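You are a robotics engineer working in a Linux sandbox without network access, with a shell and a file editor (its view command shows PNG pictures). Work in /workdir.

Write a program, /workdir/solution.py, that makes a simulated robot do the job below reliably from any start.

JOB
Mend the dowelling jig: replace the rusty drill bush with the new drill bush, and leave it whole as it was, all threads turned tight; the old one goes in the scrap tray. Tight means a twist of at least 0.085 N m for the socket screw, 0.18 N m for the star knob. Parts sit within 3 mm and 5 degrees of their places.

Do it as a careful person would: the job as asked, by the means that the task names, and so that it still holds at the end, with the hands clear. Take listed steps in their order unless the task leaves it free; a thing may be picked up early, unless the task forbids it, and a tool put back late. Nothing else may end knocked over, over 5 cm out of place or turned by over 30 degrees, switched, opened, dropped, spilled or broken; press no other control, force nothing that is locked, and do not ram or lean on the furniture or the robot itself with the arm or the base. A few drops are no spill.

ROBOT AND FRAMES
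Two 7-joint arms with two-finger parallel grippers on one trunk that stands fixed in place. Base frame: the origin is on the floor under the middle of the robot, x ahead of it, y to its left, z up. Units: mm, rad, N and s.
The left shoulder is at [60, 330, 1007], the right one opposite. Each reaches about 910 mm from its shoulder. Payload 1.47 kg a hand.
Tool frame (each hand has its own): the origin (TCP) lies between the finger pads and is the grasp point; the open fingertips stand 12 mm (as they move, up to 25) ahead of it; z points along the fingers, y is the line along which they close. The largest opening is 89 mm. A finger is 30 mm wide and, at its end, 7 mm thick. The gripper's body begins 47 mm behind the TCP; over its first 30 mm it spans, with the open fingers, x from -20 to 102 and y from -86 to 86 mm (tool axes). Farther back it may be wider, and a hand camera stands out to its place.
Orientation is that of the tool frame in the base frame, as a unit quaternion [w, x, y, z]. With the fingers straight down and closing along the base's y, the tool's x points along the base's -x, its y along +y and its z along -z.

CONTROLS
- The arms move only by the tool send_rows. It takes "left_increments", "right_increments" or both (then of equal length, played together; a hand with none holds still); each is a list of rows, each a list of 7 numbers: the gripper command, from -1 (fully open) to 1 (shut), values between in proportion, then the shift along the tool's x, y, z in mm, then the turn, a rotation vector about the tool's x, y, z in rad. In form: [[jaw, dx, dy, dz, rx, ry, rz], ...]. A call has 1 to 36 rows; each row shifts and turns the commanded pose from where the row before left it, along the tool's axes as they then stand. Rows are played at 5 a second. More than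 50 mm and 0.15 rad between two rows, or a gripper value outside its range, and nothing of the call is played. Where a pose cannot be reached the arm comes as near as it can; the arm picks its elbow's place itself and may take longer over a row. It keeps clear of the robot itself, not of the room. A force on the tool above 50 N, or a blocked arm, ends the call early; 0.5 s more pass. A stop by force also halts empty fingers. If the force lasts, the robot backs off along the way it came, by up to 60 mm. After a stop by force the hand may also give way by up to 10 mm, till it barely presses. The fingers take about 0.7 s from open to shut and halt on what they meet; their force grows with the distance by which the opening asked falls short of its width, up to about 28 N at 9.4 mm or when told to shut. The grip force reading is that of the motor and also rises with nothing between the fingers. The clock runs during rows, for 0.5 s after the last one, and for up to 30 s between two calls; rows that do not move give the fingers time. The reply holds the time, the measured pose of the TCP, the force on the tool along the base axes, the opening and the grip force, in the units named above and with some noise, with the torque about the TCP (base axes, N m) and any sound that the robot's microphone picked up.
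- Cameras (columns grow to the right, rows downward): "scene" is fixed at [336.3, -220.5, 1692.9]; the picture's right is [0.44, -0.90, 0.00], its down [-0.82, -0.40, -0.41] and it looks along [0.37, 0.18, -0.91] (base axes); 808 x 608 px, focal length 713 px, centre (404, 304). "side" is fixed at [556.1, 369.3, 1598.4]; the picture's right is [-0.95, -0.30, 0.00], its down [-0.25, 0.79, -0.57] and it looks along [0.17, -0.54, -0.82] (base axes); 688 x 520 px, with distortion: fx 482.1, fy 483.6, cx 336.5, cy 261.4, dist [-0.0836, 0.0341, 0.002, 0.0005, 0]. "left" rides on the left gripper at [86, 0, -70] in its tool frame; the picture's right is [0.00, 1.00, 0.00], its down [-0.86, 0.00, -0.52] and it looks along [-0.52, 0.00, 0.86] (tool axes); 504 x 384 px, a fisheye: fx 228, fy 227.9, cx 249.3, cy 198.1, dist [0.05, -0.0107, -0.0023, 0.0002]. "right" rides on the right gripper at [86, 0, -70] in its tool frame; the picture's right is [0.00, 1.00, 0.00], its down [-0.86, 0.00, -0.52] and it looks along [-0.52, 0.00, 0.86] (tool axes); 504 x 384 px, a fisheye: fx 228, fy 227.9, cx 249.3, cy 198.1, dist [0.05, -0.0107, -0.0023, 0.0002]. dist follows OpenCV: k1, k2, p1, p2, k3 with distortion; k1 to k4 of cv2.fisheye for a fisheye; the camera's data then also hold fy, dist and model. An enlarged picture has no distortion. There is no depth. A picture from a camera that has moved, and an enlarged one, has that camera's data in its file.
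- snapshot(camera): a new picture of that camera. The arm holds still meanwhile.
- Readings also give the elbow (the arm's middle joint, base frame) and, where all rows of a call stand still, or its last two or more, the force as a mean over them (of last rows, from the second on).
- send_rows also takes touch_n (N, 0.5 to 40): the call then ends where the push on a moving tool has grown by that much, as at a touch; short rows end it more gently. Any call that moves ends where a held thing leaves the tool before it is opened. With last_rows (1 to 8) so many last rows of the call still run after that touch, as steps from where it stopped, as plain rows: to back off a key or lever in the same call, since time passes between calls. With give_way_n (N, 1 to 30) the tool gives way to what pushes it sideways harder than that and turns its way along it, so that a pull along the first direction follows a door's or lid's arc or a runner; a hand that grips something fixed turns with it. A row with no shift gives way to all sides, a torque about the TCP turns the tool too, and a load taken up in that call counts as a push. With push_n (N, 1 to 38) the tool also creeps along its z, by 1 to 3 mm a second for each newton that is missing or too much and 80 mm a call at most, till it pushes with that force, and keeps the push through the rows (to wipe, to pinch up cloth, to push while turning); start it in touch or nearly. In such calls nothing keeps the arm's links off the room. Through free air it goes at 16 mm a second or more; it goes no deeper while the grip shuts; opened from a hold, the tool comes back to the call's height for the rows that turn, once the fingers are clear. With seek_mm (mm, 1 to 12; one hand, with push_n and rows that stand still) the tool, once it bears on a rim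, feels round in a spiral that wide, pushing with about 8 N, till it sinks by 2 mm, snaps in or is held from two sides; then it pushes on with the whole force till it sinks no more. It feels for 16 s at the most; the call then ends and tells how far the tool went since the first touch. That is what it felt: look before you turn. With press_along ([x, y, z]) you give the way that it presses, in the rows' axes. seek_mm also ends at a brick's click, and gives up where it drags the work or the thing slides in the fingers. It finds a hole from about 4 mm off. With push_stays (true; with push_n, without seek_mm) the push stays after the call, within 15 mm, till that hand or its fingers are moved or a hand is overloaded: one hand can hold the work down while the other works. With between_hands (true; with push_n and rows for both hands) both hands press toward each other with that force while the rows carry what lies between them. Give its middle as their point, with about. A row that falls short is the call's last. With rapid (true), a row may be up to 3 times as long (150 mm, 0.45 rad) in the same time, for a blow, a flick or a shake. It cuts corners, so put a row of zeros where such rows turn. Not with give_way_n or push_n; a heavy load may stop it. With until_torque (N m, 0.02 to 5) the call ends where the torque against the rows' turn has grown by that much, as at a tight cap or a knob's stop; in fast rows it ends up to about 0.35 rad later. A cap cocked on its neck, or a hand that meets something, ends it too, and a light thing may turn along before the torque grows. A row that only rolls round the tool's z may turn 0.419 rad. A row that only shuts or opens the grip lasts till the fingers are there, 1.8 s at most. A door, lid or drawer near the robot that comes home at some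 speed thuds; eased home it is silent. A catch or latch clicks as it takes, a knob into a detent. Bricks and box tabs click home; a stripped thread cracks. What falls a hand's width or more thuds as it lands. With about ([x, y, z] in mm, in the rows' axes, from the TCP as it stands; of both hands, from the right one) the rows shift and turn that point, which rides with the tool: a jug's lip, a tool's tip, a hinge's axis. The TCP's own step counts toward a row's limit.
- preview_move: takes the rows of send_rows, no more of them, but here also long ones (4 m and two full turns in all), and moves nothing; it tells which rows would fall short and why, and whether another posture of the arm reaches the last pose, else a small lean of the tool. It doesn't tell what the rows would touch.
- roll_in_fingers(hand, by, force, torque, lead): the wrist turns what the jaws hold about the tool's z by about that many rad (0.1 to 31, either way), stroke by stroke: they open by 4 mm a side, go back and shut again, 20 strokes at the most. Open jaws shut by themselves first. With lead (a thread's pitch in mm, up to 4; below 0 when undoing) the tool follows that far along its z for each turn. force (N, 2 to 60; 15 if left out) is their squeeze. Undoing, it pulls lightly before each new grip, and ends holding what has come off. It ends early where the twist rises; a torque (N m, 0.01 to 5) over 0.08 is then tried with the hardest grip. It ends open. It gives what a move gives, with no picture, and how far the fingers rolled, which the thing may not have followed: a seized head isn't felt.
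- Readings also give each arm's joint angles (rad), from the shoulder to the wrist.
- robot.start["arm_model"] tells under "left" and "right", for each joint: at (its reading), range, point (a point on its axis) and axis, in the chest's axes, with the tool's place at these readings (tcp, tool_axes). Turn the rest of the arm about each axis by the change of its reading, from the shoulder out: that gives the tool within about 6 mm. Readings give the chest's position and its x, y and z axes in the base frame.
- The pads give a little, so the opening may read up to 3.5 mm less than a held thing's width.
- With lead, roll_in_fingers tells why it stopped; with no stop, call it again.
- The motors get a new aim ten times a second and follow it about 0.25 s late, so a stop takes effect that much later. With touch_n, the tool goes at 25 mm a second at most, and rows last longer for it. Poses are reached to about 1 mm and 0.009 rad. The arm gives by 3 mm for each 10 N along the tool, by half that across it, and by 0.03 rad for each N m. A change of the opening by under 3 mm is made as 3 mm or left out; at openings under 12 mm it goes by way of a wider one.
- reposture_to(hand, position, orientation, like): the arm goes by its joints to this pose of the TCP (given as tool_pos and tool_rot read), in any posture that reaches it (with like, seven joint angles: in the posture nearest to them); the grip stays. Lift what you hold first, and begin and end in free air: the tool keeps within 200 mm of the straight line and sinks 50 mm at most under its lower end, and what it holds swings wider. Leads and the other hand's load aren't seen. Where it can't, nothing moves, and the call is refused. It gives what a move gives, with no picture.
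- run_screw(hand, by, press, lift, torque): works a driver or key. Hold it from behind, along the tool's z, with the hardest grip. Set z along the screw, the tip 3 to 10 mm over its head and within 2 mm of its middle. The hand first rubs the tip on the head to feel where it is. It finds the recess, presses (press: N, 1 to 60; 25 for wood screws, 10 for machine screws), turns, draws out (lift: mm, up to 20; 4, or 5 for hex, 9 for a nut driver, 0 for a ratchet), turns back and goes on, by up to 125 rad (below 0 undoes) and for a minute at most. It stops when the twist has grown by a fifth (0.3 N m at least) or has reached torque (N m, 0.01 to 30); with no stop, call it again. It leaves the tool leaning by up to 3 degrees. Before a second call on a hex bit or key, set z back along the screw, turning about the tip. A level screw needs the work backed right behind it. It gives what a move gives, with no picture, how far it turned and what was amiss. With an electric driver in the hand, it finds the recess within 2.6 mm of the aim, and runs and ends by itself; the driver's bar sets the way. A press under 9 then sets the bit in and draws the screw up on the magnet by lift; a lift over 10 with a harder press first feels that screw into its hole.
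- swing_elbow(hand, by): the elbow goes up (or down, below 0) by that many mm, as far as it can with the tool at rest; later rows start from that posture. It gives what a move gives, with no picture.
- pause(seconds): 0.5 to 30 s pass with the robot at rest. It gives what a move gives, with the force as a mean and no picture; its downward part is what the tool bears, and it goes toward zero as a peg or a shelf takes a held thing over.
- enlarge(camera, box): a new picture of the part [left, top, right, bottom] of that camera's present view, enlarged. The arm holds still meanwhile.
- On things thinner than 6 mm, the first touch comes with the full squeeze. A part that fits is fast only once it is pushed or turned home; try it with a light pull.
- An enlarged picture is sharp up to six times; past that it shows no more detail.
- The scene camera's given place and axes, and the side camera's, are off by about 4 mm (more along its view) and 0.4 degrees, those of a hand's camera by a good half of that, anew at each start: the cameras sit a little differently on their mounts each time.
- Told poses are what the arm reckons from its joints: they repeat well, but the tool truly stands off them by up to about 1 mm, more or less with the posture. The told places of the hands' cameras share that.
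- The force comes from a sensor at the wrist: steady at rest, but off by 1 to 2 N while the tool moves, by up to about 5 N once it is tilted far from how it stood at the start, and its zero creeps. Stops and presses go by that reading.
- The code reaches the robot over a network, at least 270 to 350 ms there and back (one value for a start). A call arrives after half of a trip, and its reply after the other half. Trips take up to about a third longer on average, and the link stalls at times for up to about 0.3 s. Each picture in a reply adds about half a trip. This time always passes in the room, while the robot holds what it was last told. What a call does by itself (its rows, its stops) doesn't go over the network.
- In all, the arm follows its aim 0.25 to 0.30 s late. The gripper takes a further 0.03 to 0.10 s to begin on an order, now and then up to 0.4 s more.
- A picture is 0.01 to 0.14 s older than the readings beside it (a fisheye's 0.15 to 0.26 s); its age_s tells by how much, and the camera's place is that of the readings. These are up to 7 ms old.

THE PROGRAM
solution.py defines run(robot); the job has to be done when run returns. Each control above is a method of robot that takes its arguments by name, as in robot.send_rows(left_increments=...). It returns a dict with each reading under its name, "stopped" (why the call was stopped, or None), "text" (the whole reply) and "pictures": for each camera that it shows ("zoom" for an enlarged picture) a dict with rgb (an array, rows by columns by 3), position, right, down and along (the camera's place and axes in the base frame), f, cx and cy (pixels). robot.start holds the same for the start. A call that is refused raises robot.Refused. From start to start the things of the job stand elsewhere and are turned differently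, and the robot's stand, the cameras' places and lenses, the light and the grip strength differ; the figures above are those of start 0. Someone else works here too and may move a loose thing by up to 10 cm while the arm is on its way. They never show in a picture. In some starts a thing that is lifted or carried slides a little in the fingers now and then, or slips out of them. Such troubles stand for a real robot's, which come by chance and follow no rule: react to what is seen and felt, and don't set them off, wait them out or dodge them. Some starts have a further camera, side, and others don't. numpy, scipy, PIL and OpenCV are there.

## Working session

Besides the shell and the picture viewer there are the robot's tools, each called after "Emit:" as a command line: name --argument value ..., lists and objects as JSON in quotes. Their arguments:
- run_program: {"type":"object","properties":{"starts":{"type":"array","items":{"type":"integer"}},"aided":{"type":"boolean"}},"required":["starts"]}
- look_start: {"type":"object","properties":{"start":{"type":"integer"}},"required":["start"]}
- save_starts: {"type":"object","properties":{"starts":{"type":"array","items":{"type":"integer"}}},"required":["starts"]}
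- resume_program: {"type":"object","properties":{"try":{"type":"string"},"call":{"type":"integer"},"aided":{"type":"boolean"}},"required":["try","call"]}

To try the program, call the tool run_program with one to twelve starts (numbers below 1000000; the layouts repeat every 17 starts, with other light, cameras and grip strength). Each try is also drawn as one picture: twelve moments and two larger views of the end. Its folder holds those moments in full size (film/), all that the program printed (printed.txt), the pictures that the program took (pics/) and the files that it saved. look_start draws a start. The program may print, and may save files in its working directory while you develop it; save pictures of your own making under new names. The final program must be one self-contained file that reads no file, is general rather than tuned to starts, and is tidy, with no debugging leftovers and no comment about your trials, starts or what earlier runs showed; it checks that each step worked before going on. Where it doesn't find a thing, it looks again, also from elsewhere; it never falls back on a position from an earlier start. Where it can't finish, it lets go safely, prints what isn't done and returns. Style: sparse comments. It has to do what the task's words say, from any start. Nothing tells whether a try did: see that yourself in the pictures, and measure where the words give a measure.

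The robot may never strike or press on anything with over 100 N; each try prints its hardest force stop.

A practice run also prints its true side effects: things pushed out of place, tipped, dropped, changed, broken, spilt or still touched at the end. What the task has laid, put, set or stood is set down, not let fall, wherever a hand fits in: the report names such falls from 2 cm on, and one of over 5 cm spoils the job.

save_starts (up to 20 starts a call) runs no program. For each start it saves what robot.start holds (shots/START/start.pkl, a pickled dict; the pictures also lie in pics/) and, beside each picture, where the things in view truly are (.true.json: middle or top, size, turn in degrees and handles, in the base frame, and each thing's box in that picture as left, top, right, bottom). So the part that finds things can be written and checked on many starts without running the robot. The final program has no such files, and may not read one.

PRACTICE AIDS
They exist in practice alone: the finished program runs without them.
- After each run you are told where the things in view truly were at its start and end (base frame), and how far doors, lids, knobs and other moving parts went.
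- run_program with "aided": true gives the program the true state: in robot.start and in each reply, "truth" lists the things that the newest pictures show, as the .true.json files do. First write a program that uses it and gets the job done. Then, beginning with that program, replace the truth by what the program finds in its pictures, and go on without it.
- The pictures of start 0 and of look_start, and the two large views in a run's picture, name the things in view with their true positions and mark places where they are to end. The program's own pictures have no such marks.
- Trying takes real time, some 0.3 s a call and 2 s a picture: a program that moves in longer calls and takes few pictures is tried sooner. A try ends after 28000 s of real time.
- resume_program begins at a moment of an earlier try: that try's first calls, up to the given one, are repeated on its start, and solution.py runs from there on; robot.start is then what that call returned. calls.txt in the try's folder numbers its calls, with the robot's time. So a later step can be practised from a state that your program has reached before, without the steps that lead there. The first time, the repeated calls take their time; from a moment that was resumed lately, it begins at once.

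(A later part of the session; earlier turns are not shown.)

View /workdir/m0.png

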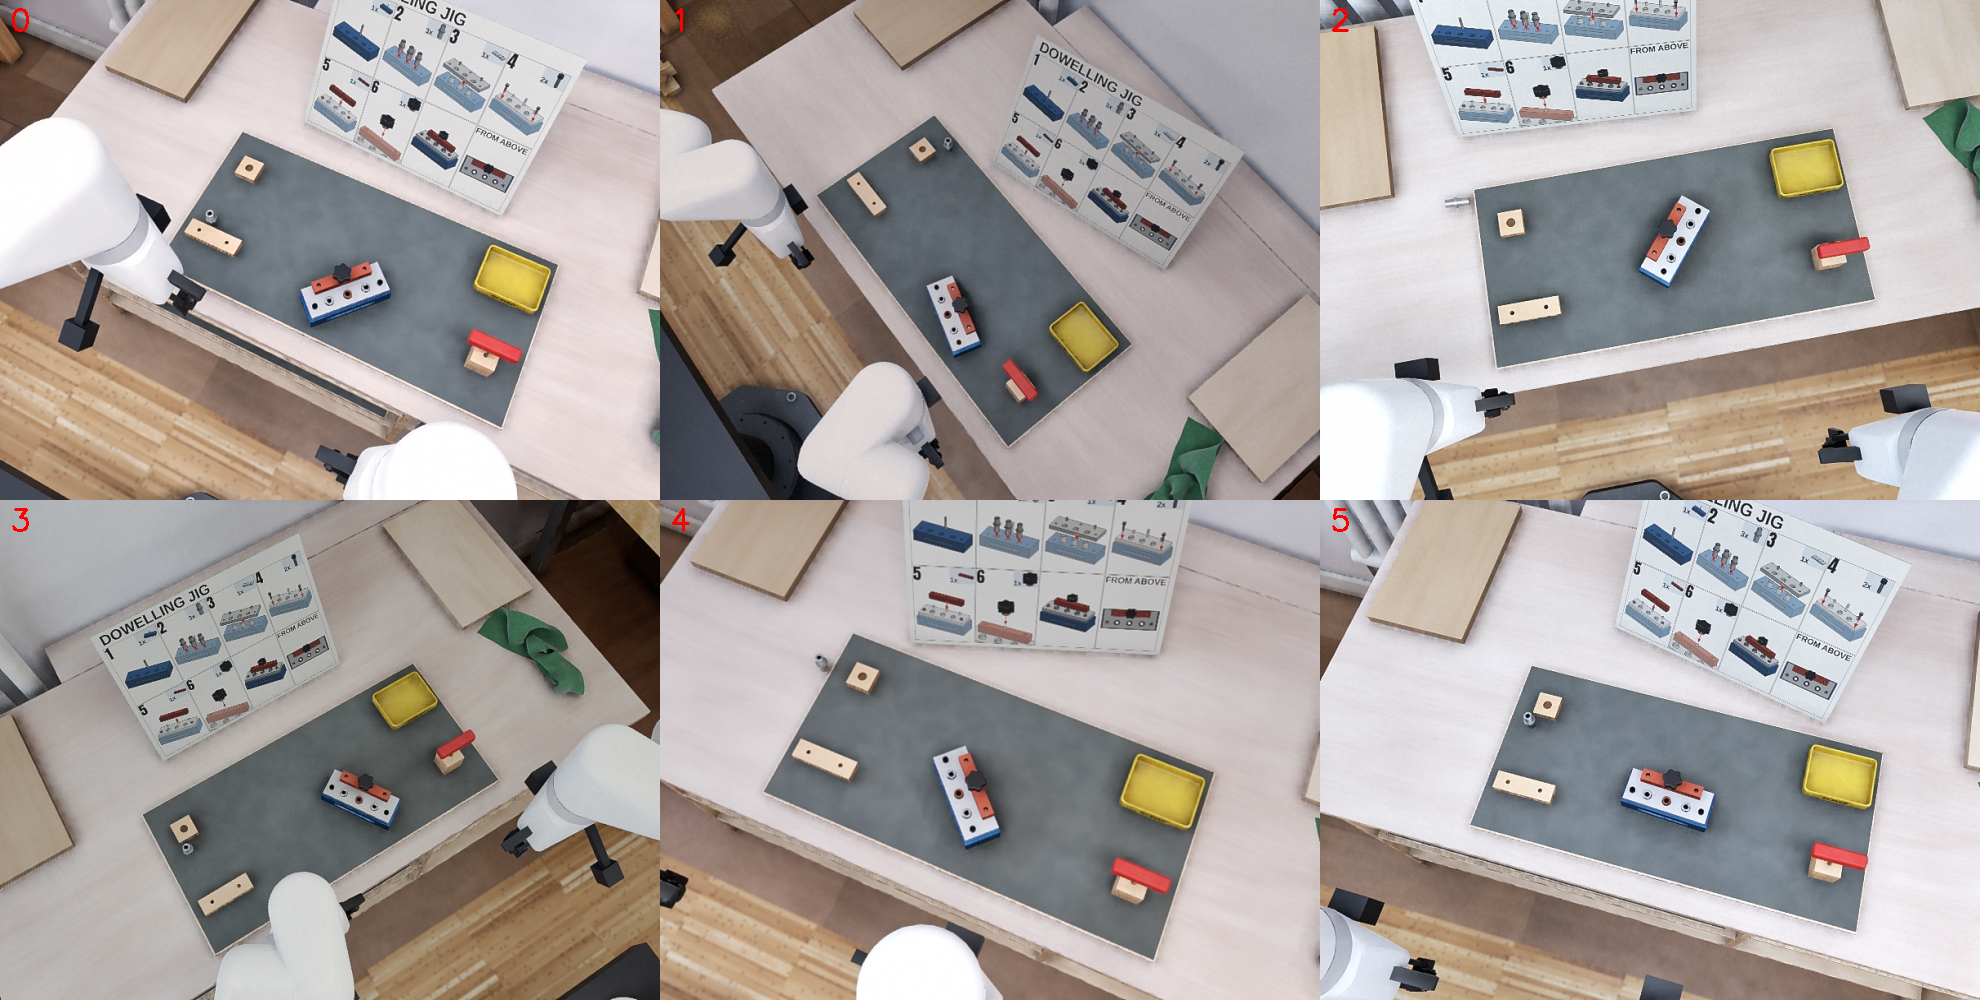

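View /workdir/m1.png

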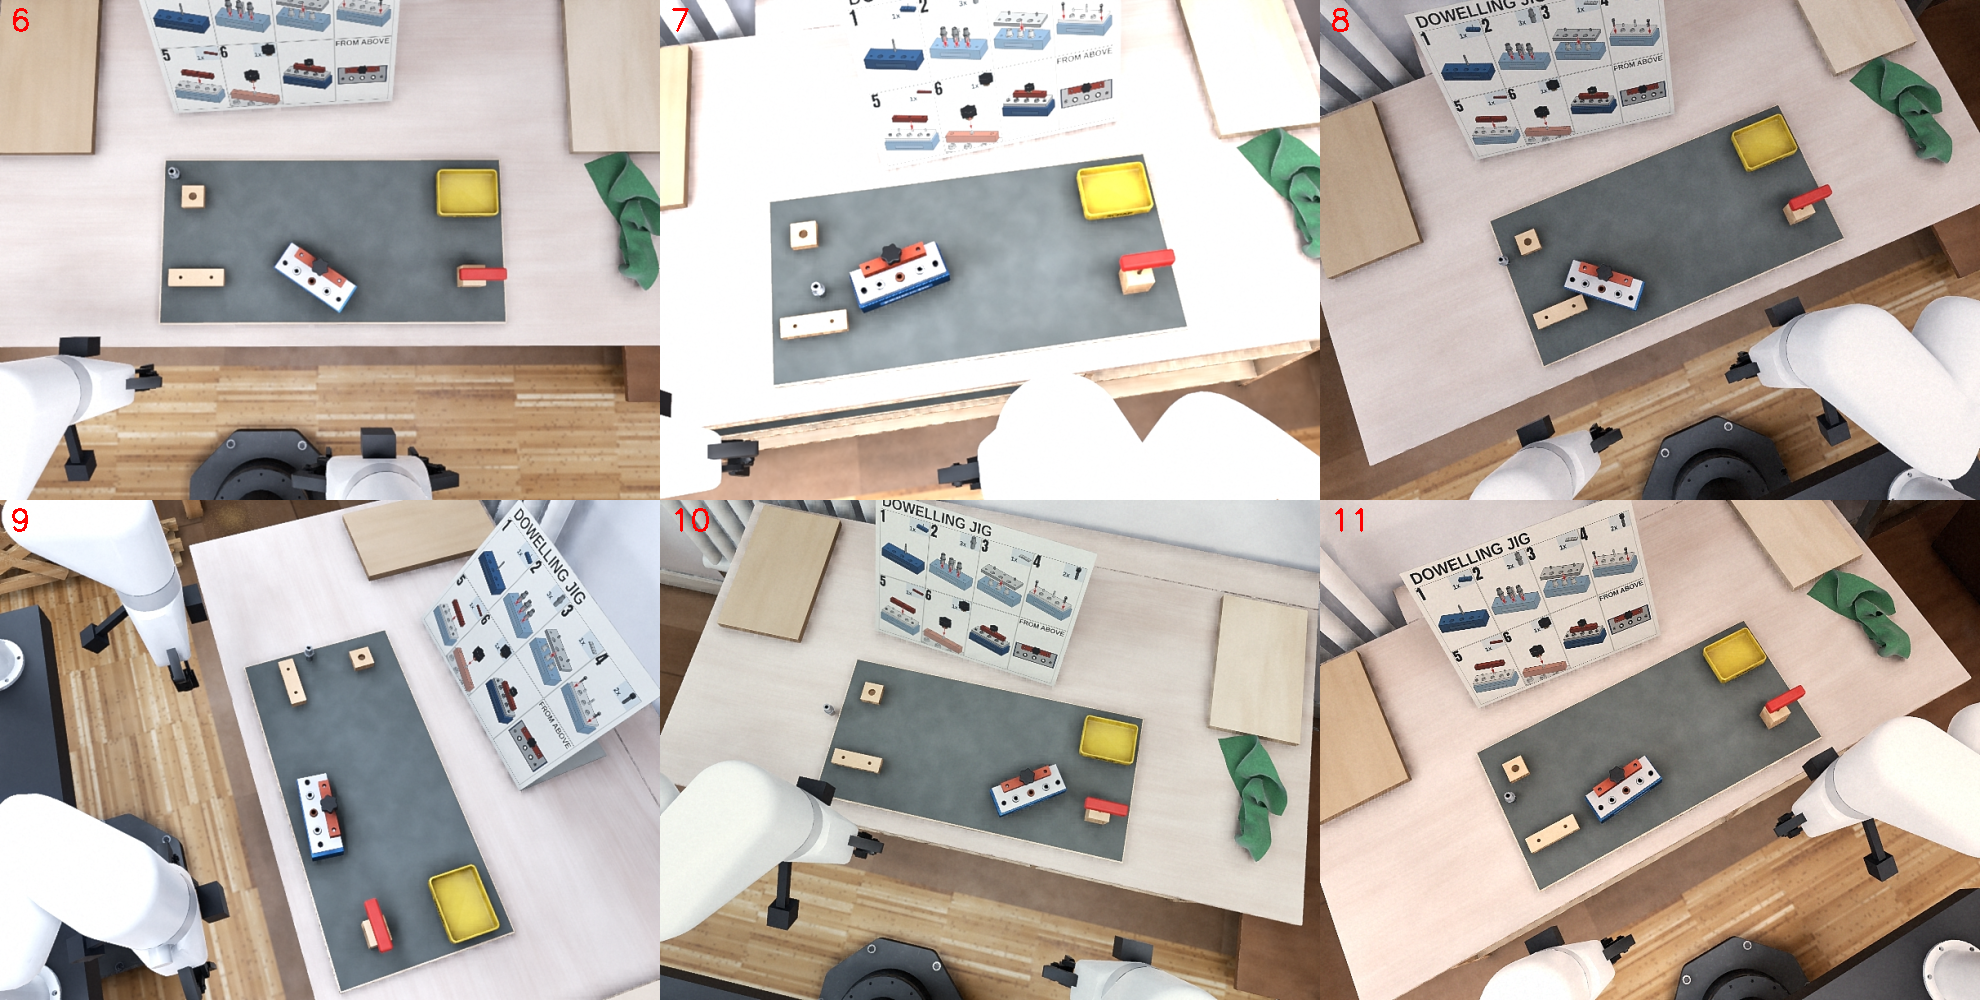

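View /workdir/m2.png

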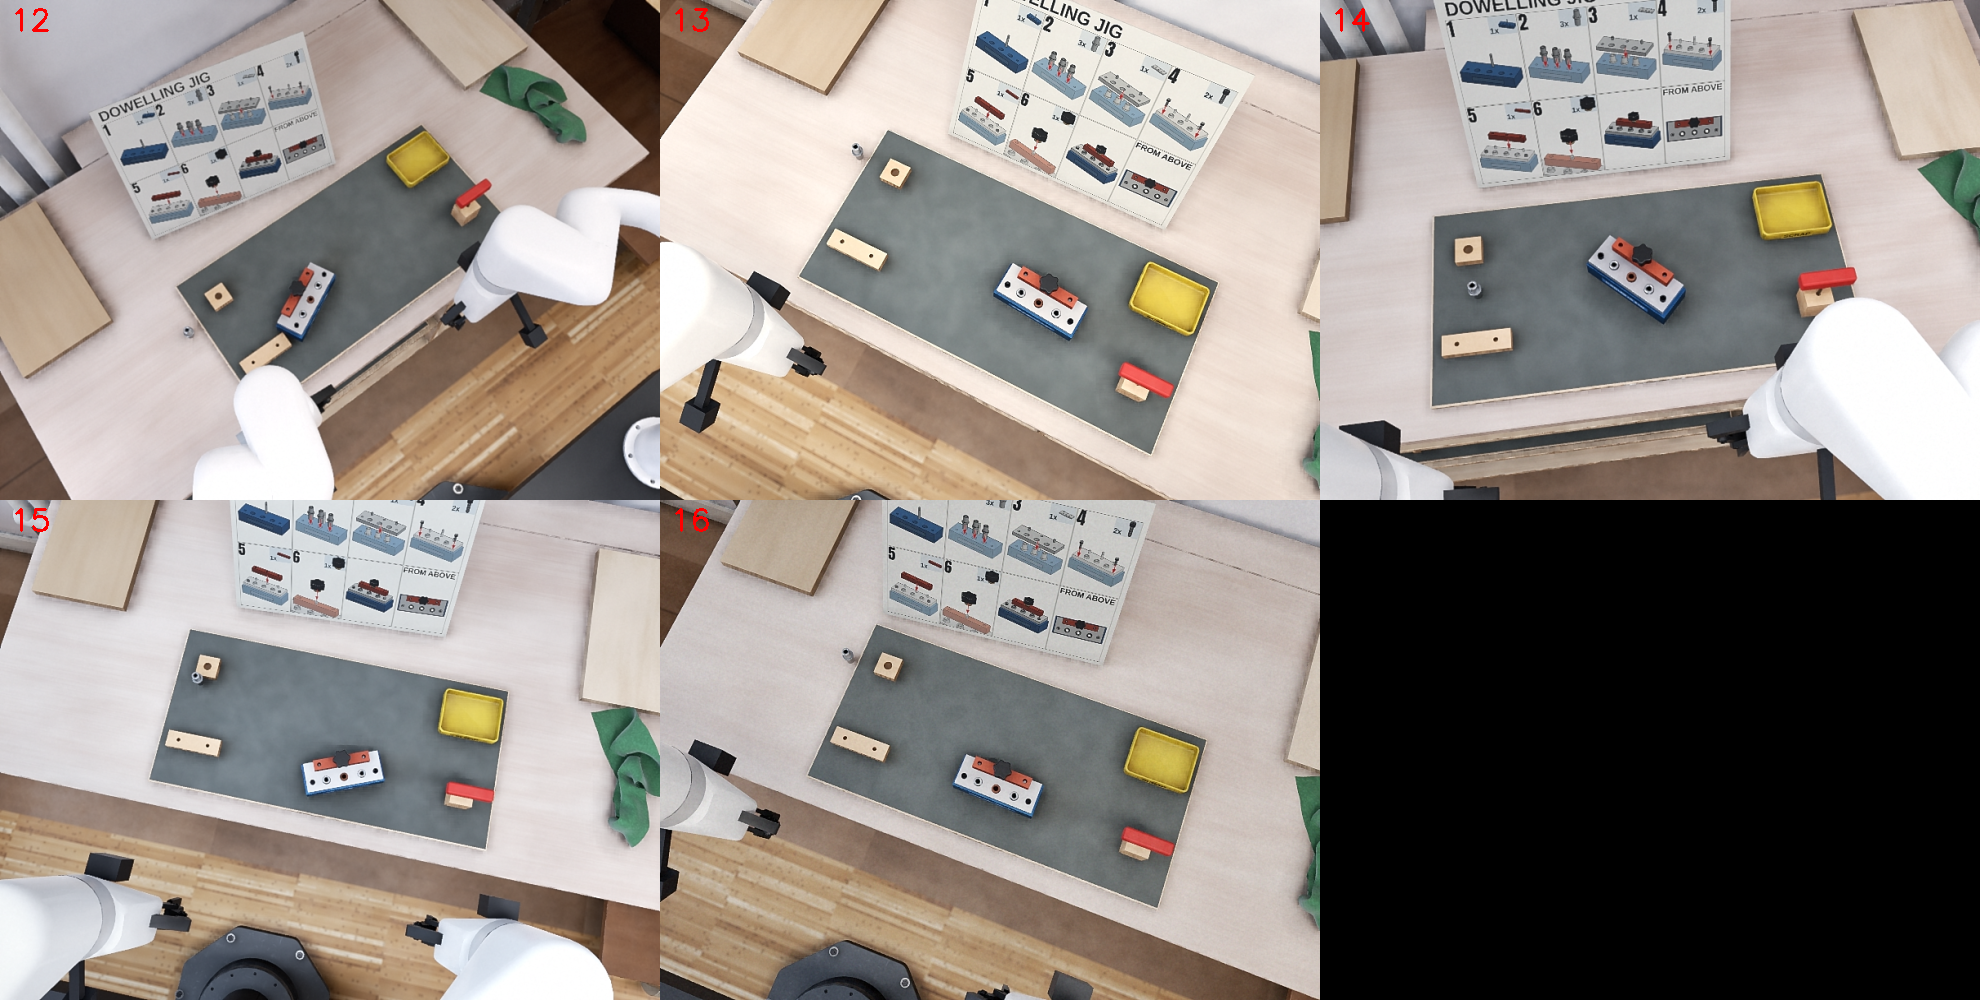

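```bash
cd /workdir; cat > solution.py <<'E'
import numpy as np, cv2
def run(robot):
    for cam,box in [('scene',[370,0,560,140]),('scene',[530,20,720,170]),('scene',[370,70,560,210]),('scene',[480,130,670,270]),('scene',[355,305,490,405]),('side',[320,250,430,345]),('scene',[550,380,660,470]),('scene',[215,240,315,320]),('side',[290,385,370,465]),('side',[370,160,440,230]),('side',[60,100,290,360]),('scene',[270,175,340,235])]:
        r=robot.enlarge(camera=cam,box=box)
        p=r['pictures']['zoom']
        print({k:(v if k!='rgb' else v.shape) for k,v in p.items()})
    print(r['text'])
    print(r.keys())
    r=robot.send_rows(left_increments=[[-1,0,0,0,0,0,0]])
    print(r['text']); print(r.keys()); print(r['pictures'].keys())
    print(r.get('truth'))
    print([a for a in dir(robot)])
E
```

```text
(no output)
```

Emit:
run_program --starts '[0]' --aided true

```text
start 0: the program ran to its end; ended at 7 s after 13 calls; force stops 0; side effects: none; picture: runs/002_start0/film.png
truly, at the start (base frame, mm): dowelling jig body middle [637.0, -106.0, 782.0], turned -43.0 degrees; drill bush middle [607.0, -91.0, 779.0], turned -43.0 degrees; drill bush middle [662.0, 167.0, 769.0], turned -64.0 degrees; drill bush middle [654.0, -135.0, 779.0], turned -43.0 degrees; keeper plate middle [637.0, -106.0, 792.0], turned -43.0 degrees; stop bar middle [649.0, -93.0, 801.0], turned -43.0 degrees; socket screw middle [589.0, -74.0, 786.0], turned -43.0 degrees; socket screw middle [672.0, -152.0, 786.0], turned -43.0 degrees; star knob middle [649.0, -93.0, 820.0], turned -43.0 degrees; rusty drill bush middle [630.0, -113.0, 779.0], turned -43.0 degrees; scrap tray top [790.0, -350.0, 753.0], turned -90.0 degrees; tee handle hex key middle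 [633.0, -349.0, 810.0], turned -90.0 degrees; jig repair job board middle [705.0, -100.0, 767.0], turned -90.0 degrees
truly, at the end (base frame, mm): dowelling jig body middle [637.0, -106.0, 782.0], turned -43.0 degrees; drill bush middle [607.0, -91.0, 779.0], turned -43.0 degrees; drill bush middle [662.0, 167.0, 769.0], turned -64.0 degrees; drill bush middle [654.0, -135.0, 779.0], turned -43.0 degrees; keeper plate middle [637.0, -106.0, 792.0], turned -43.0 degrees; stop bar middle [649.0, -93.0, 801.0], turned -43.0 degrees; socket screw middle [589.0, -74.0, 786.0], turned -43.0 degrees; socket screw middle [672.0, -152.0, 786.0], turned -43.0 degrees; star knob middle [649.0, -93.0, 820.0], turned -43.0 degrees; rusty drill bush middle [630.0, -113.0, 779.0], turned -43.0 degrees; scrap tray top [790.0, -350.0, 753.0], turned -90.0 degrees; tee handle hex key middle [633.0, -349.0, 810.0], turned -90.0 degrees; jig repair job board middle [705.0, -100.0, 767.0], turned -90.0 degrees
orce', 'right_torque', 'right_gripper_width', 'right_grasp_force', 'right_joint angles', 'right_elbow', "left joints allow a turn about the tool's z of", 'chest position', 'chest axes', 'truth', 'pictures'])
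dict_keys([])
[{'name': 'dowelling jig body', 'centre': [637.0, -106.0, 782.0], 'size': [144.0, 56.0, 67.0], 'yaw': -43.0, 'tilt': 0, 'foot_top_z': [749.0, 816.0]}, {'name': 'drill bush', 'centre': [607.0, -91.0, 779.0], 'size': [20.0, 19.0, 40.0], 'yaw': -43.0, 'tilt': 0, 'foot_top_z': [759.0, 799.0]}, {'name': 'drill bush', 'centre': [662.0, 167.0, 769.0], 'size': [20.0, 19.0, 40.0], 'yaw': -64.0, 'tilt': 0, 'foot_top_z': [749.0, 789.0]}, {'name': 'drill bush', 'centre': [654.0, -135.0, 779.0], 'size': [20.0, 19.0, 40.0], 'yaw': -43.0, 'tilt': 0, 'foot_top_z': [759.0, 799.0]}, {'name': 'keeper plate', 'centre': [637.0, -106.0, 792.0], 'size': [136.0, 52.0, 19.0], 'yaw': -43.0, 'tilt': 0, 'foot_top_z': [783.0, 802.0]}, {'name': 'stop bar', 'centre': [649.0, -93.0, 801.0], 'size': [100.0, 18.0, 16.0], 'yaw': -43.0, 'tilt': 0, 'foot_top_z': [793.0, 809.0]}, {'name': 'socket screw', 'centre': [589.0, -74.0, 786.0], 'size': [10.0, 10.0, 26.0], 'yaw': -43.0, 'tilt': 0, 'foot_top_z': [773.0, 799.0]}, {'name': 'socket screw', 'centre': [672.0, -152.0, 786.0], 'size': [10.0, 10.0, 26.0], 'yaw': -43.0, 'tilt': 0, 'foot_top_z': [773.0, 799.0]}, {'name': 'star knob', 'centre': [649.0, -93.0, 820.0], 'size': [32.0, 28.0, 22.0], 'yaw': -43.0, 'tilt': 0, 'foot_top_z': [809.0, 831.0]}, {'name': 'rusty drill bush', 'centre': [630.0, -113.0, 779.0], 'size': [20.0, 19.0, 40.0], 'yaw': -43.0, 'tilt': 0, 'foot_top_z': [759.0, 799.0]}, {'name': 'scrap tray', 'top': [790.0, -350.0, 753.0], 'size': [100.0, 76.0], 'yaw': -90.0}, {'name': 'tee handle hex key', 'centre': [633.0, -349.0, 810.0], 'size': [76.0, 20.0, 112.0], 'yaw': -90.0, 'tilt': 2, 'foot_top_z': [753.0, 867.0]}, {'name': 'jig repair job board', 'centre': [705.0, -100.0, 767.0], 'size': [640.0, 310.0, 54.0], 'yaw': -90.0, 'tilt':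 0, 'foot_top_z': [740.0, 794.0]}]
['Refused', '__class__', '__delattr__', '__dict__', '__dir__', '__doc__', '__eq__', '__firstlineno__', '__format__', '__ge__', '__getattr__', '__getattribute__', '__getstate__', '__gt__', '__hash__', '__init__', '__init_subclass__', '__le__', '__lt__', '__module__', '__ne__', '__new__', '__reduce__', '__reduce_ex__', '__repr__', '__setattr__', '__sizeof__', '__static_attributes__', '__str__', '__subclasshook__', '__weakref__', '_answer', '_n', 'start']
```

```bash
cd /workdir; ls runs/002_start0 runs/002_start0/pics; head -c 6000 runs/002_start0/printed.txt; cat runs/002_start0/calls.txt
```

```text
runs/002_start0:
calls.txt
film
film.png
pics
printed.txt
solution.py

runs/002_start0/pics:
000_left.json
000_left.png
000_right.json
000_right.png
000_scene.json
000_scene.png
000_side.json
000_side.png
001_zoom.json
001_zoom.png
002_zoom.json
002_zoom.png
003_zoom.json
003_zoom.png
004_zoom.json
004_zoom.png
005_zoom.json
005_zoom.png
006_zoom.json
006_zoom.png
007_zoom.json
007_zoom.png
008_zoom.json
008_zoom.png
009_zoom.json
009_zoom.png
010_zoom.json
010_zoom.png
011_zoom.json
011_zoom.png
012_zoom.json
012_zoom.png
{'position': array([ 336.3, -220.5, 1692.9]), 'right': array([ 0.4376, -0.8992,  0.    ]), 'down': array([-0.8213, -0.3997, -0.407 ]), 'along': array([ 0.366 ,  0.1781, -0.9134]), 'f': 3031.9, 'cx': 144.6, 'cy': 1292.8, 'age_s': 0.101, 'rgb': (608, 808, 3)}
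{'position': array([ 336.3, -220.5, 1692.9]), 'right': array([ 0.4376, -0.8992,  0.    ]), 'down': array([-0.8213, -0.3997, -0.407 ]), 'along': array([ 0.366 ,  0.1781, -0.9134]), 'f': 2889.8, 'cx': -491.8, 'cy': 1151.1, 'age_s': 0.039, 'rgb': (608, 808, 3)}
{'position': array([ 336.3, -220.5, 1692.9]), 'right': array([ 0.4376, -0.8992,  0.    ]), 'down': array([-0.8213, -0.3997, -0.407 ]), 'along': array([ 0.366 ,  0.1781, -0.9134]), 'f': 3031.9, 'cx': 144.6, 'cy': 1001.4, 'age_s': 0.044, 'rgb': (608, 808, 3)}
{'position': array([ 336.3, -220.5, 1692.9]), 'right': array([ 0.4376, -0.8992,  0.    ]), 'down': array([-0.8213, -0.3997, -0.407 ]), 'along': array([ 0.366 ,  0.1781, -0.9134]), 'f': 3031.9, 'cx': -323.2, 'cy': 746.3, 'age_s': 0.058, 'rgb': (608, 808, 3)}
{'position': array([ 336.3, -220.5, 1692.9]), 'right': array([ 0.4376, -0.8992,  0.    ]), 'down': array([-0.8213, -0.3997, -0.407 ]), 'along': array([ 0.366 ,  0.1781, -0.9134]), 'f': 4267.1, 'cx': 293.3, 'cy': -1.2, 'age_s': 0.063, 'rgb': (608, 808, 3)}
{'position': array([ 556.1,  369.3, 1598.4]), 'right': array([-0.9534, -0.3017,  0.    ]), 'down': array([-0.2487,  0.7861, -0.5659]), 'along': array([ 0.1707, -0.5396, -0.8245]), 'f': 2615.9, 'cx': 133.9, 'cy': 61.8, 'age_s': 0.039, 'rgb': (516, 688, 3)}
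{'position': array([ 336.3, -220.5, 1692.9]), 'right': array([ 0.4376, -0.8992,  0.    ]), 'down': array([-0.8213, -0.3997, -0.407 ]), 'along': array([ 0.366 ,  0.1781, -0.9134]), 'f': 4816.3, 'cx': -953.9, 'cy': -513.4, 'age_s': 0.082, 'rgb': (608, 808, 3)}
{'position': array([ 336.3, -220.5, 1692.9]), 'right': array([ 0.4376, -0.8992,  0.    ]), 'down': array([-0.8213, -0.3997, -0.407 ]), 'along': array([ 0.366 ,  0.1781, -0.9134]), 'f': 5418.3, 'cx': 1460.4, 'cy': 486.4, 'age_s': 0.04, 'rgb': (608, 808, 3)}
{'position': array([ 556.1,  369.3, 1598.4]), 'right': array([-0.9534, -0.3017,  0.    ]), 'down': array([-0.2487,  0.7861, -0.5659]), 'along': array([ 0.1707, -0.5396, -0.8245]), 'f': 3041.4, 'cx': 385.9, 'cy': -780.4, 'age_s': 0.072, 'rgb': (516, 688, 3)}
{'position': array([ 556.1,  369.3, 1598.4]), 'right': array([-0.9534, -0.3017,  0.    ]), 'down': array([-0.2487,  0.7861, -0.5659]), 'along': array([ 0.1707, -0.5396, -0.8245]), 'f': 3521.0, 'cx': -159.5, 'cy': 744.9, 'age_s': 0.087, 'rgb': (516, 688, 3)}
{'position': array([ 556.1,  369.3, 1598.4]), 'right': array([-0.9534, -0.3017,  0.    ]), 'down': array([-0.2487,  0.7861, -0.5659]), 'along': array([ 0.1707, -0.5396, -0.8245]), 'f': 929.4, 'cx': 664.7, 'cy': 321.9, 'age_s': 0.092, 'rgb': (516, 688, 3)}
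{'position': array([ 336.3, -220.5, 1692.9]), 'right': array([ 0.4376, -0.8992,  0.    ]), 'down': array([-0.8213, -0.3997, -0.407 ]), 'along': array([ 0.366 ,  0.1781, -0.9134]), 'f': 7224.4, 'cx': 1407.2, 'cy': 1307.2, 'age_s': 0.068, 'rgb': (608, 808, 3)}
10.13 times; it has an f, cx and cy of its own
dict_keys(['stopped', 'text', '10.13 times; it has an f, cx and cy of its own', 'truth', 'pictures'])
time_s: 6.6
left_tool_pos: [457.5, 70.7, 1044.7]
left_tool_rot: [0.0, 0.0, 1.0, 0.0]
left_wrist_force: [-0.1, 0.0, -0.1]
left_mean force: [0.02, 0.01, 0.03]
left_torque: [0.01, -0.02, -0.01]
left_gripper_width: 88.7
left_grasp_force: 0.1
left_joint angles: [0.487, -0.017, 0.089, 1.838, 0.002, 1.321, -2.566]
left_elbow: [98.9, 304.1, 1300.9]
right_tool_pos: [369.3, -278.8, 1073.2]
right_tool_rot: [0.0, 0.0, 1.0, 0.0]
right_wrist_force: [0.0, 0.1, 0.0]
right_mean force: [0.05, 0.0, -0.05]
right_torque: [-0.02, 0.01, 0.0]
right_gripper_width: 88.7
right_grasp_force: 0.0
right_joint angles: [1.246, -0.838, -0.693, 2.215, -0.496, 1.625, -2.431]
right_elbow: [31.0, -521.3, 1232.8]
left joints allow a turn about the tool's z of: [0.349, -5.585]
chest position: [0.1, 0.1, 1007.1]
chest axes: [[1.0, 0.0, 0.0], [0.0, 1.0, 0.0], [0.0, 0.0, 1.0]]
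dict_keys(['stopped', 'text', 'time_s', 'left_tool_pos', 'left_tool_rot', 'left_wrist_force', 'left_mean force', 'left_torque', 'left_gripper_width', 'left_grasp_force', 'left_joint angles', 'left_elbow', 'right_tool_pos', 'right_tool_rot', 'right_wrist_force', 'right_mean force', 'right_torque', 'right_gripper_width', 'right_grasp_force', 'right_joint angles', 'right_elbow', "left joints allow a turn about the tool's z of", 'chest position', 'chest axes', 'truth', 'pictures'])
dict_keys([])
[{'name': 'dowelling jig body', 'centre': [637.0, -106.0, 782.0], 'size': [144.0, 56.0, 67.0], 'yaw': -43.0, 'tilt': 0, 'foot_top_z': [749.0, 816.0]}, {'name': 'drill bush', 'centre': [607.0, -91.0, 779.0], 'size': [20.0, 19.0, 40.0], 'yaw': -43.0, 'tilt': 0, 'foot_top_z': [759.0, 799.0]}, {'name': 'drill bush', 'centre': [662.0, 167.0, 769.0], 'size': [20.0, 19.0, 40.0], 'yaw': -64.0, 'tilt': 0, 'foot_top_z': [749.0, 789.0]}, {'name': 'drill bush', 'centre': [654.0, -135.0, 779.0], 'size': [20.0, 19.0, 40.0], 'yaw': -43.0, 'tilt': 0, 'foot_top_z': [759.0, 799.0]}, {'name': 'keeper plate', 'centre': [637.0, -106.0, 792.0], 'size': [136.0, 52.0, 19.0], 'yaw': -43.0, 'tilt': 0, 'foot_top_z': [783.0, 802.0]}, {'name': 'stop bar', 'centre': [649.0, -93.0, 801.0], 'size': [100.0, 18.0, 16.0], 'yaw': -43.0, 'tilt': 0, 'foot_top_z': [793.0, 809.0]}, {'name': 'socket screw', 'centre': [589.0, -74.0, 786.0], 'size': [10.0, 10.0, 26.0], 'yaw': -43.0, 'tilt': 0, 'foot_top_z': [773.0, 799.0]}, {'name': 'socket screw', 'centre': [672.0, -152.0, 786.0], 'size': [10.0, 10.0, 26.0], 'yaw': -43.0, 'tilt': 0, 'foot_top_z': [773.0, 799.0]}, {'name': 'star knob', 'centre': [649.0, -93.0, 820.0], 'size': [32.0, 28.0, 22.0], 'yaw': -43.0, 'tilt': 0, 'foot_top_z': [809.0, 831.0]}, {'name': 'rusty drill bush',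 'centre': [630.0, -113.0, 779.0], 'size': [20.0, 19.0, 40.0], 'yaw': -43.0, 'tilt': 0, 'foot_top_z': [759.01 0.2 s enlarge
2 0.7 s enlarge
3 1.1 s enlarge
4 1.6 s enlarge
5 2.1 s enlarge
6 2.6 s enlarge
7 3.0 s enlarge
8 3.5 s enlarge
9 4.0 s enlarge
10 4.5 s enlarge
11 5.0 s enlarge
12 5.4 s enlarge
13 6.6 s send_rows
```

```bash
cd /workdir; cat > mont.py <<'E'
import sys,cv2,numpy as np
def mont(files,out,cols=2,w=808,h=608):
    ims=[]
    for f in files:
        im=cv2.imread(f) if isinstance(f,str) else f
        s=min(w/im.shape[1],h/im.shape[0])
        im=cv2.resize(im,None,fx=s,fy=s,interpolation=cv2.INTER_AREA if s<1 else cv2.INTER_CUBIC)
        c=np.zeros((h,w,3),np.uint8); c[:min(h,im.shape[0]),:min(w,im.shape[1])]=im[:h,:w]
        if isinstance(f,str): cv2.putText(c,f.split('/')[-1][:-4],(5,18),0,0.55,(0,0,255),2)
        ims.append(c)
    while len(ims)%cols: ims.append(np.zeros((h,w,3),np.uint8))
    cv2.imwrite(out,np.vstack([np.hstack(ims[i:i+cols]) for i in range(0,len(ims),cols)]))
if __name__=='__main__':
    cols=int(sys.argv[1]); w=int(sys.argv[2])
    mont(sys.argv[3:],'m.png',cols,w,int(w*0.76))
E
python3 mont.py 2 808 runs/002_start0/pics/00[1-4]_zoom.png; cp m.png m0.png; python3 mont.py 3 640 runs/002_start0/pics/00[5-9]_zoom.png runs/002_start0/pics/010_zoom.png
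```

```text
(no output)
```

View /workdir/m0.png

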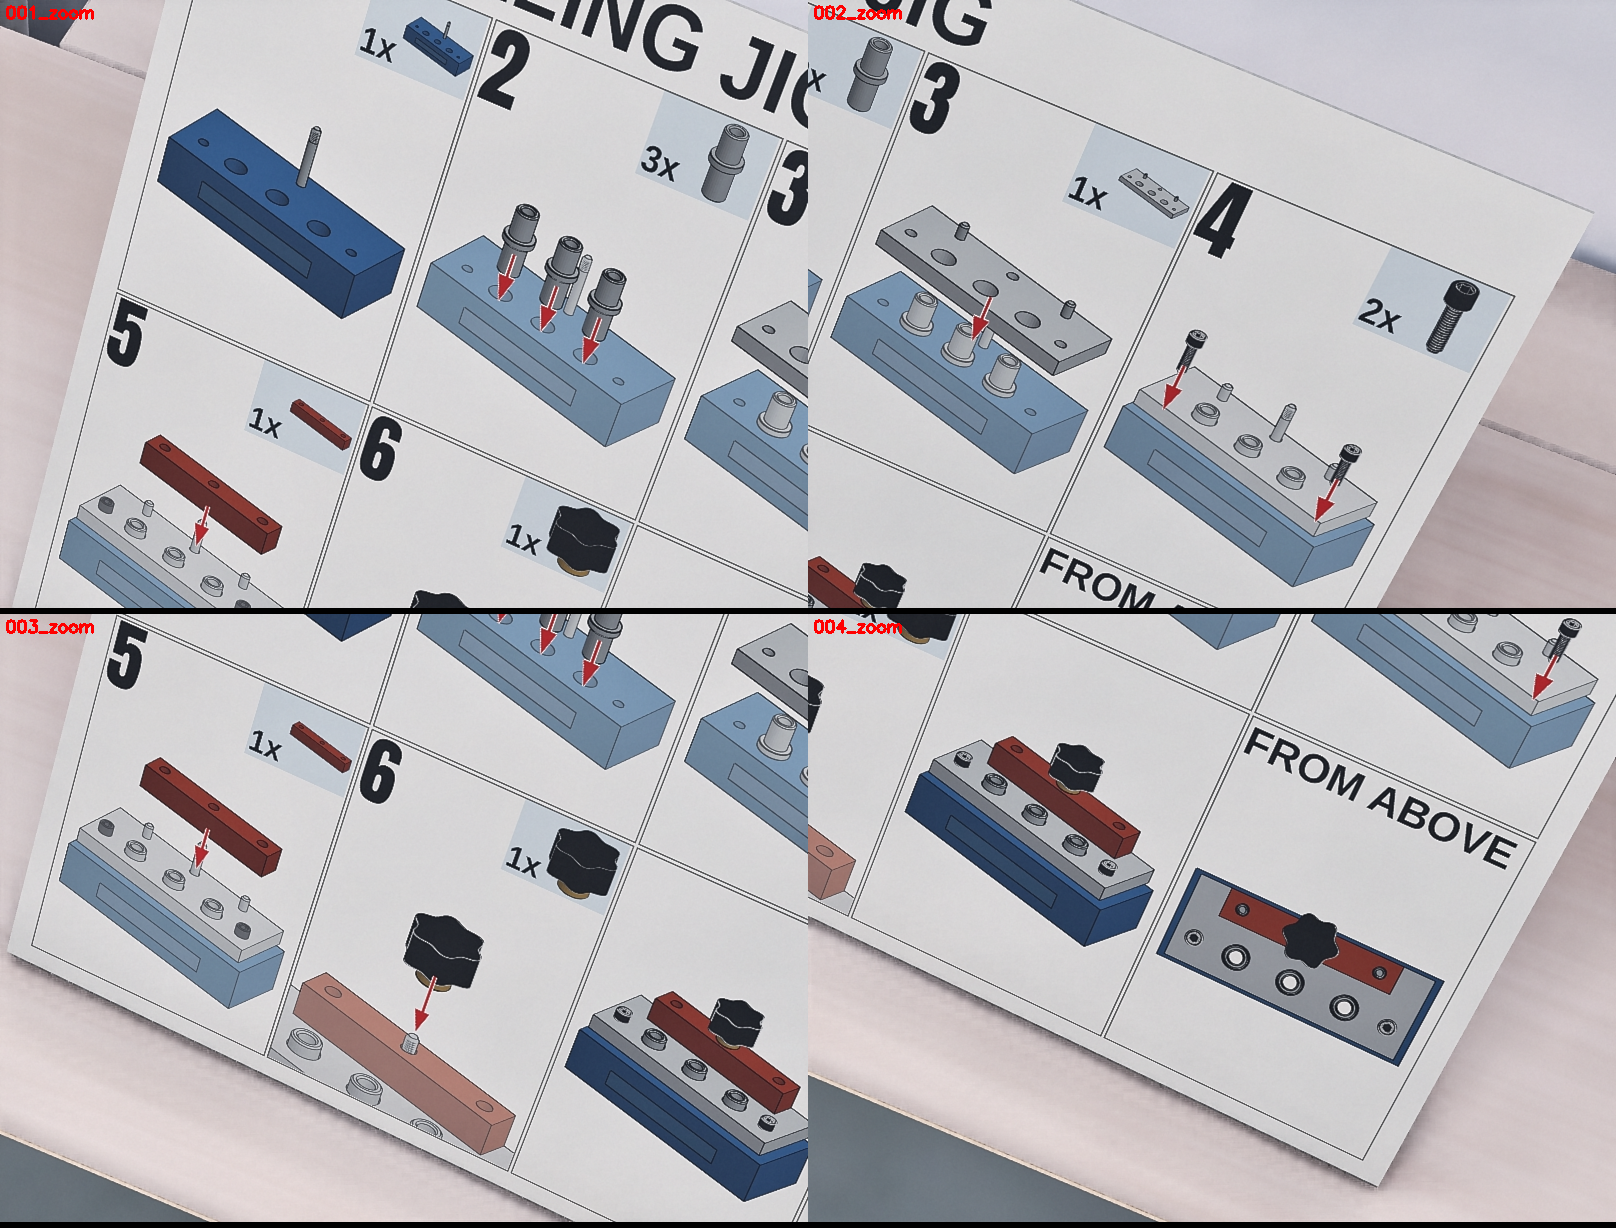

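View /workdir/m.png

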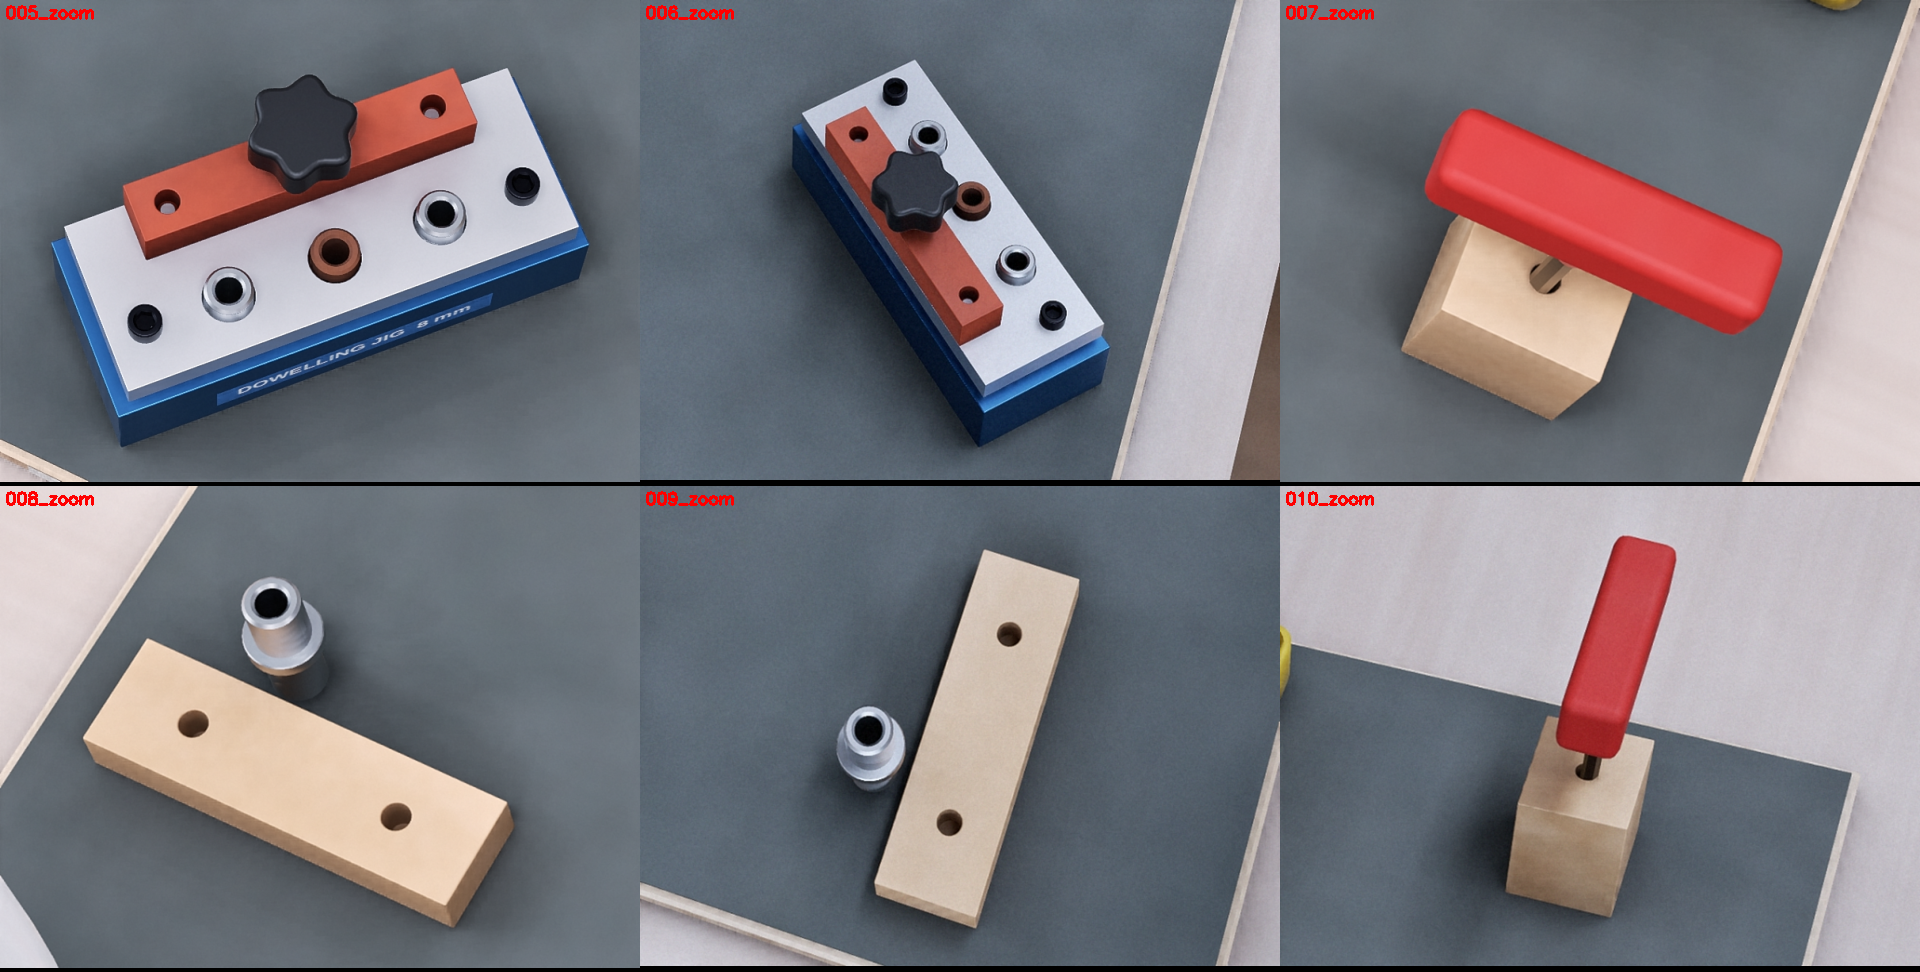

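```bash
mkdir -p /workdir/dev; cd /workdir/dev; cat > base0.py <<'E'
import numpy as np, cv2, pickle, time
from scipy.spatial.transform import Rotation as Rot
np.set_printoptions(precision=2,suppress=True,linewidth=160)
def down(yaw):
    return Rot.from_euler('z',yaw).as_matrix()@np.diag([-1.,1,-1])
def jaw(width): return float(np.clip(1-2*width/89.,-1,1))
class Arm:
    def __init__(s,R,name): s.R=R; s.n=name; s.jaw=-1.
    @property
    def pos(s): return np.array(s.R.last[s.n+'_tool_pos'])
    @property
    def rot(s):
        w,x,y,z=s.R.last[s.n+'_tool_rot']; return Rot.from_quat([x,y,z,w]).as_matrix()
    @property
    def yaw(s):
        r=s.rot; return np.arctan2(-r[1,0],-r[0,0])
    @property
    def width(s): return s.R.last[s.n+'_gripper_width']
    @property
    def force(s): return np.array(s.R.last.get(s.n+'_mean force',s.R.last[s.n+'_wrist_force']))
    def rows(s,rows,**k):
        return s.R.call('send_rows',**{s.n+'_increments':[[float(x) for x in r] for r in rows]},**k)
    def plan(s,pos,rot,step=40,turn=0.14,p0=None,r0=None):
        p0=s.pos if p0 is None else p0; r0=s.rot if r0 is None else r0
        rv=Rot.from_matrix(r0.T@rot).as_rotvec(); d=np.array(pos)-p0
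        n=int(max(1,np.ceil(np.linalg.norm(d)/step),np.ceil(np.linalg.norm(rv)/turn)))
        out=[];r=r0
        for i in range(n):
            out.append([s.jaw,*(r.T@d/n),*(rv/n)]); r=r@Rot.from_rotvec(rv/n).as_matrix()
        return out
    def go(s,pos,rot=None,step=40,still=0,**k):
        rot=s.rot if rot is None else rot
        rows=s.plan(pos,rot,step)+[[s.jaw,0,0,0,0,0,0]]*still
        for i in range(0,len(rows),36):
            r=s.rows(rows[i:i+36],**k)
            if r['stopped']: break
        return r
    def grip(s,w,n=1):
        s.jaw=jaw(w); return s.rows([[s.jaw,0,0,0,0,0,0]]*n)
    def rep(s,tag=''):
        L=s.R.last
        print(tag,'t',L['time_s'],s.n,s.pos,'yaw %.2f'%np.degrees(s.yaw),'z',s.rot[:2,2]*1000,'w',s.width,'g',L[s.n+'_grasp_force'],'F',s.force,'T',L[s.n+'_torque'],'q',L[s.n+'_joint angles'],'stop',L['stopped'],flush=True)
class Rob:
    def __init__(s,robot):
        s.r=robot; s.last=robot.start; s.left=Arm(s,'left'); s.right=Arm(s,'right'); s.shots=[]; s.ncall=0
    def call(s,name,**k):
        r=getattr(s.r,name)(**k); s.ncall+=1
        if 'left_tool_pos' in r: s.last=r
        s.reply=r
        return r
    def extra(s):
        for l in s.reply['text'].split('\n'):
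            if not l.startswith(('left_','right_','chest','time_s')): print('    |',l)
    def truth(s,name):
        return [t for t in s.reply.get('truth',[]) if t['name']==name]
    def ptruth(s,*names):
        for t in s.reply.get('truth',[]):
            if not names or any(n in t['name'] for n in names): print('    T',t['name'],t.get('centre'),t.get('yaw'),t.get('tilt'),t.get('foot_top_z'))
    def zoom(s,cam,box,tag=''):
        r=s.call('enlarge',camera=cam,box=[int(b) for b in box]); p=dict(r['pictures']['zoom']); p['cam']=cam; p['tag']=tag;p['box']=box
        p['read']={k:v for k,v in s.last.items() if k not in('pictures','text','arm_model')}; s.shots.append(p); return p
    def snap(s,cam,tag=''):
        r=s.call('snapshot',camera=cam); p=dict(r['pictures'][cam]); p['cam']=cam; p['tag']=tag
        p['read']={k:v for k,v in s.last.items() if k not in('pictures','text','arm_model')}; s.shots.append(p); return p
    def save(s): pickle.dump(s.shots,open('shots.pkl','wb'))
E
cat > e1.py <<'E'
def run(robot):
    R=Rob(robot); a=R.right
    a.go([700,-230,900],down(0)); a.rep('go'); R.extra()
    a.go([700,-230,900],down(0)); a.rep('go')
    a.go([740,-230,800],down(0),still=2); a.rep('go')
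    for w in (89,70,52,40,30,20,14,10,0):
        a.grip(w,3); a.rep('grip %d'%w)
        a.go([740,-230,781],down(0))
        a.go([740,-230,755],down(0),step=1,touch_n=2); a.rep('touch'); R.extra()
        R.call('pause',seconds=0.6); a.rep('pause')
        a.go([740,-230,790],down(0)); a.rep('up')
        if w in (89,52,20,0): R.snap('right')
    a.grip(89)
    a.go([740,-230,900],down(0))
    for z in (900,860):
        a.go([637,-106,z],down(np.radians(-43)),still=1); a.rep('over'); R.extra()
        R.snap('right')
        R.zoom('right',[125,100,375,290])
    a.go([637,-106,860],down(np.radians(-43-90)),still=1); a.rep('over'); R.extra()
    R.snap('right')
    R.zoom('right',[125,100,375,290])
    R.save()
E
cat base0.py e1.py > ../solution.py
```

```text
(no output)
```

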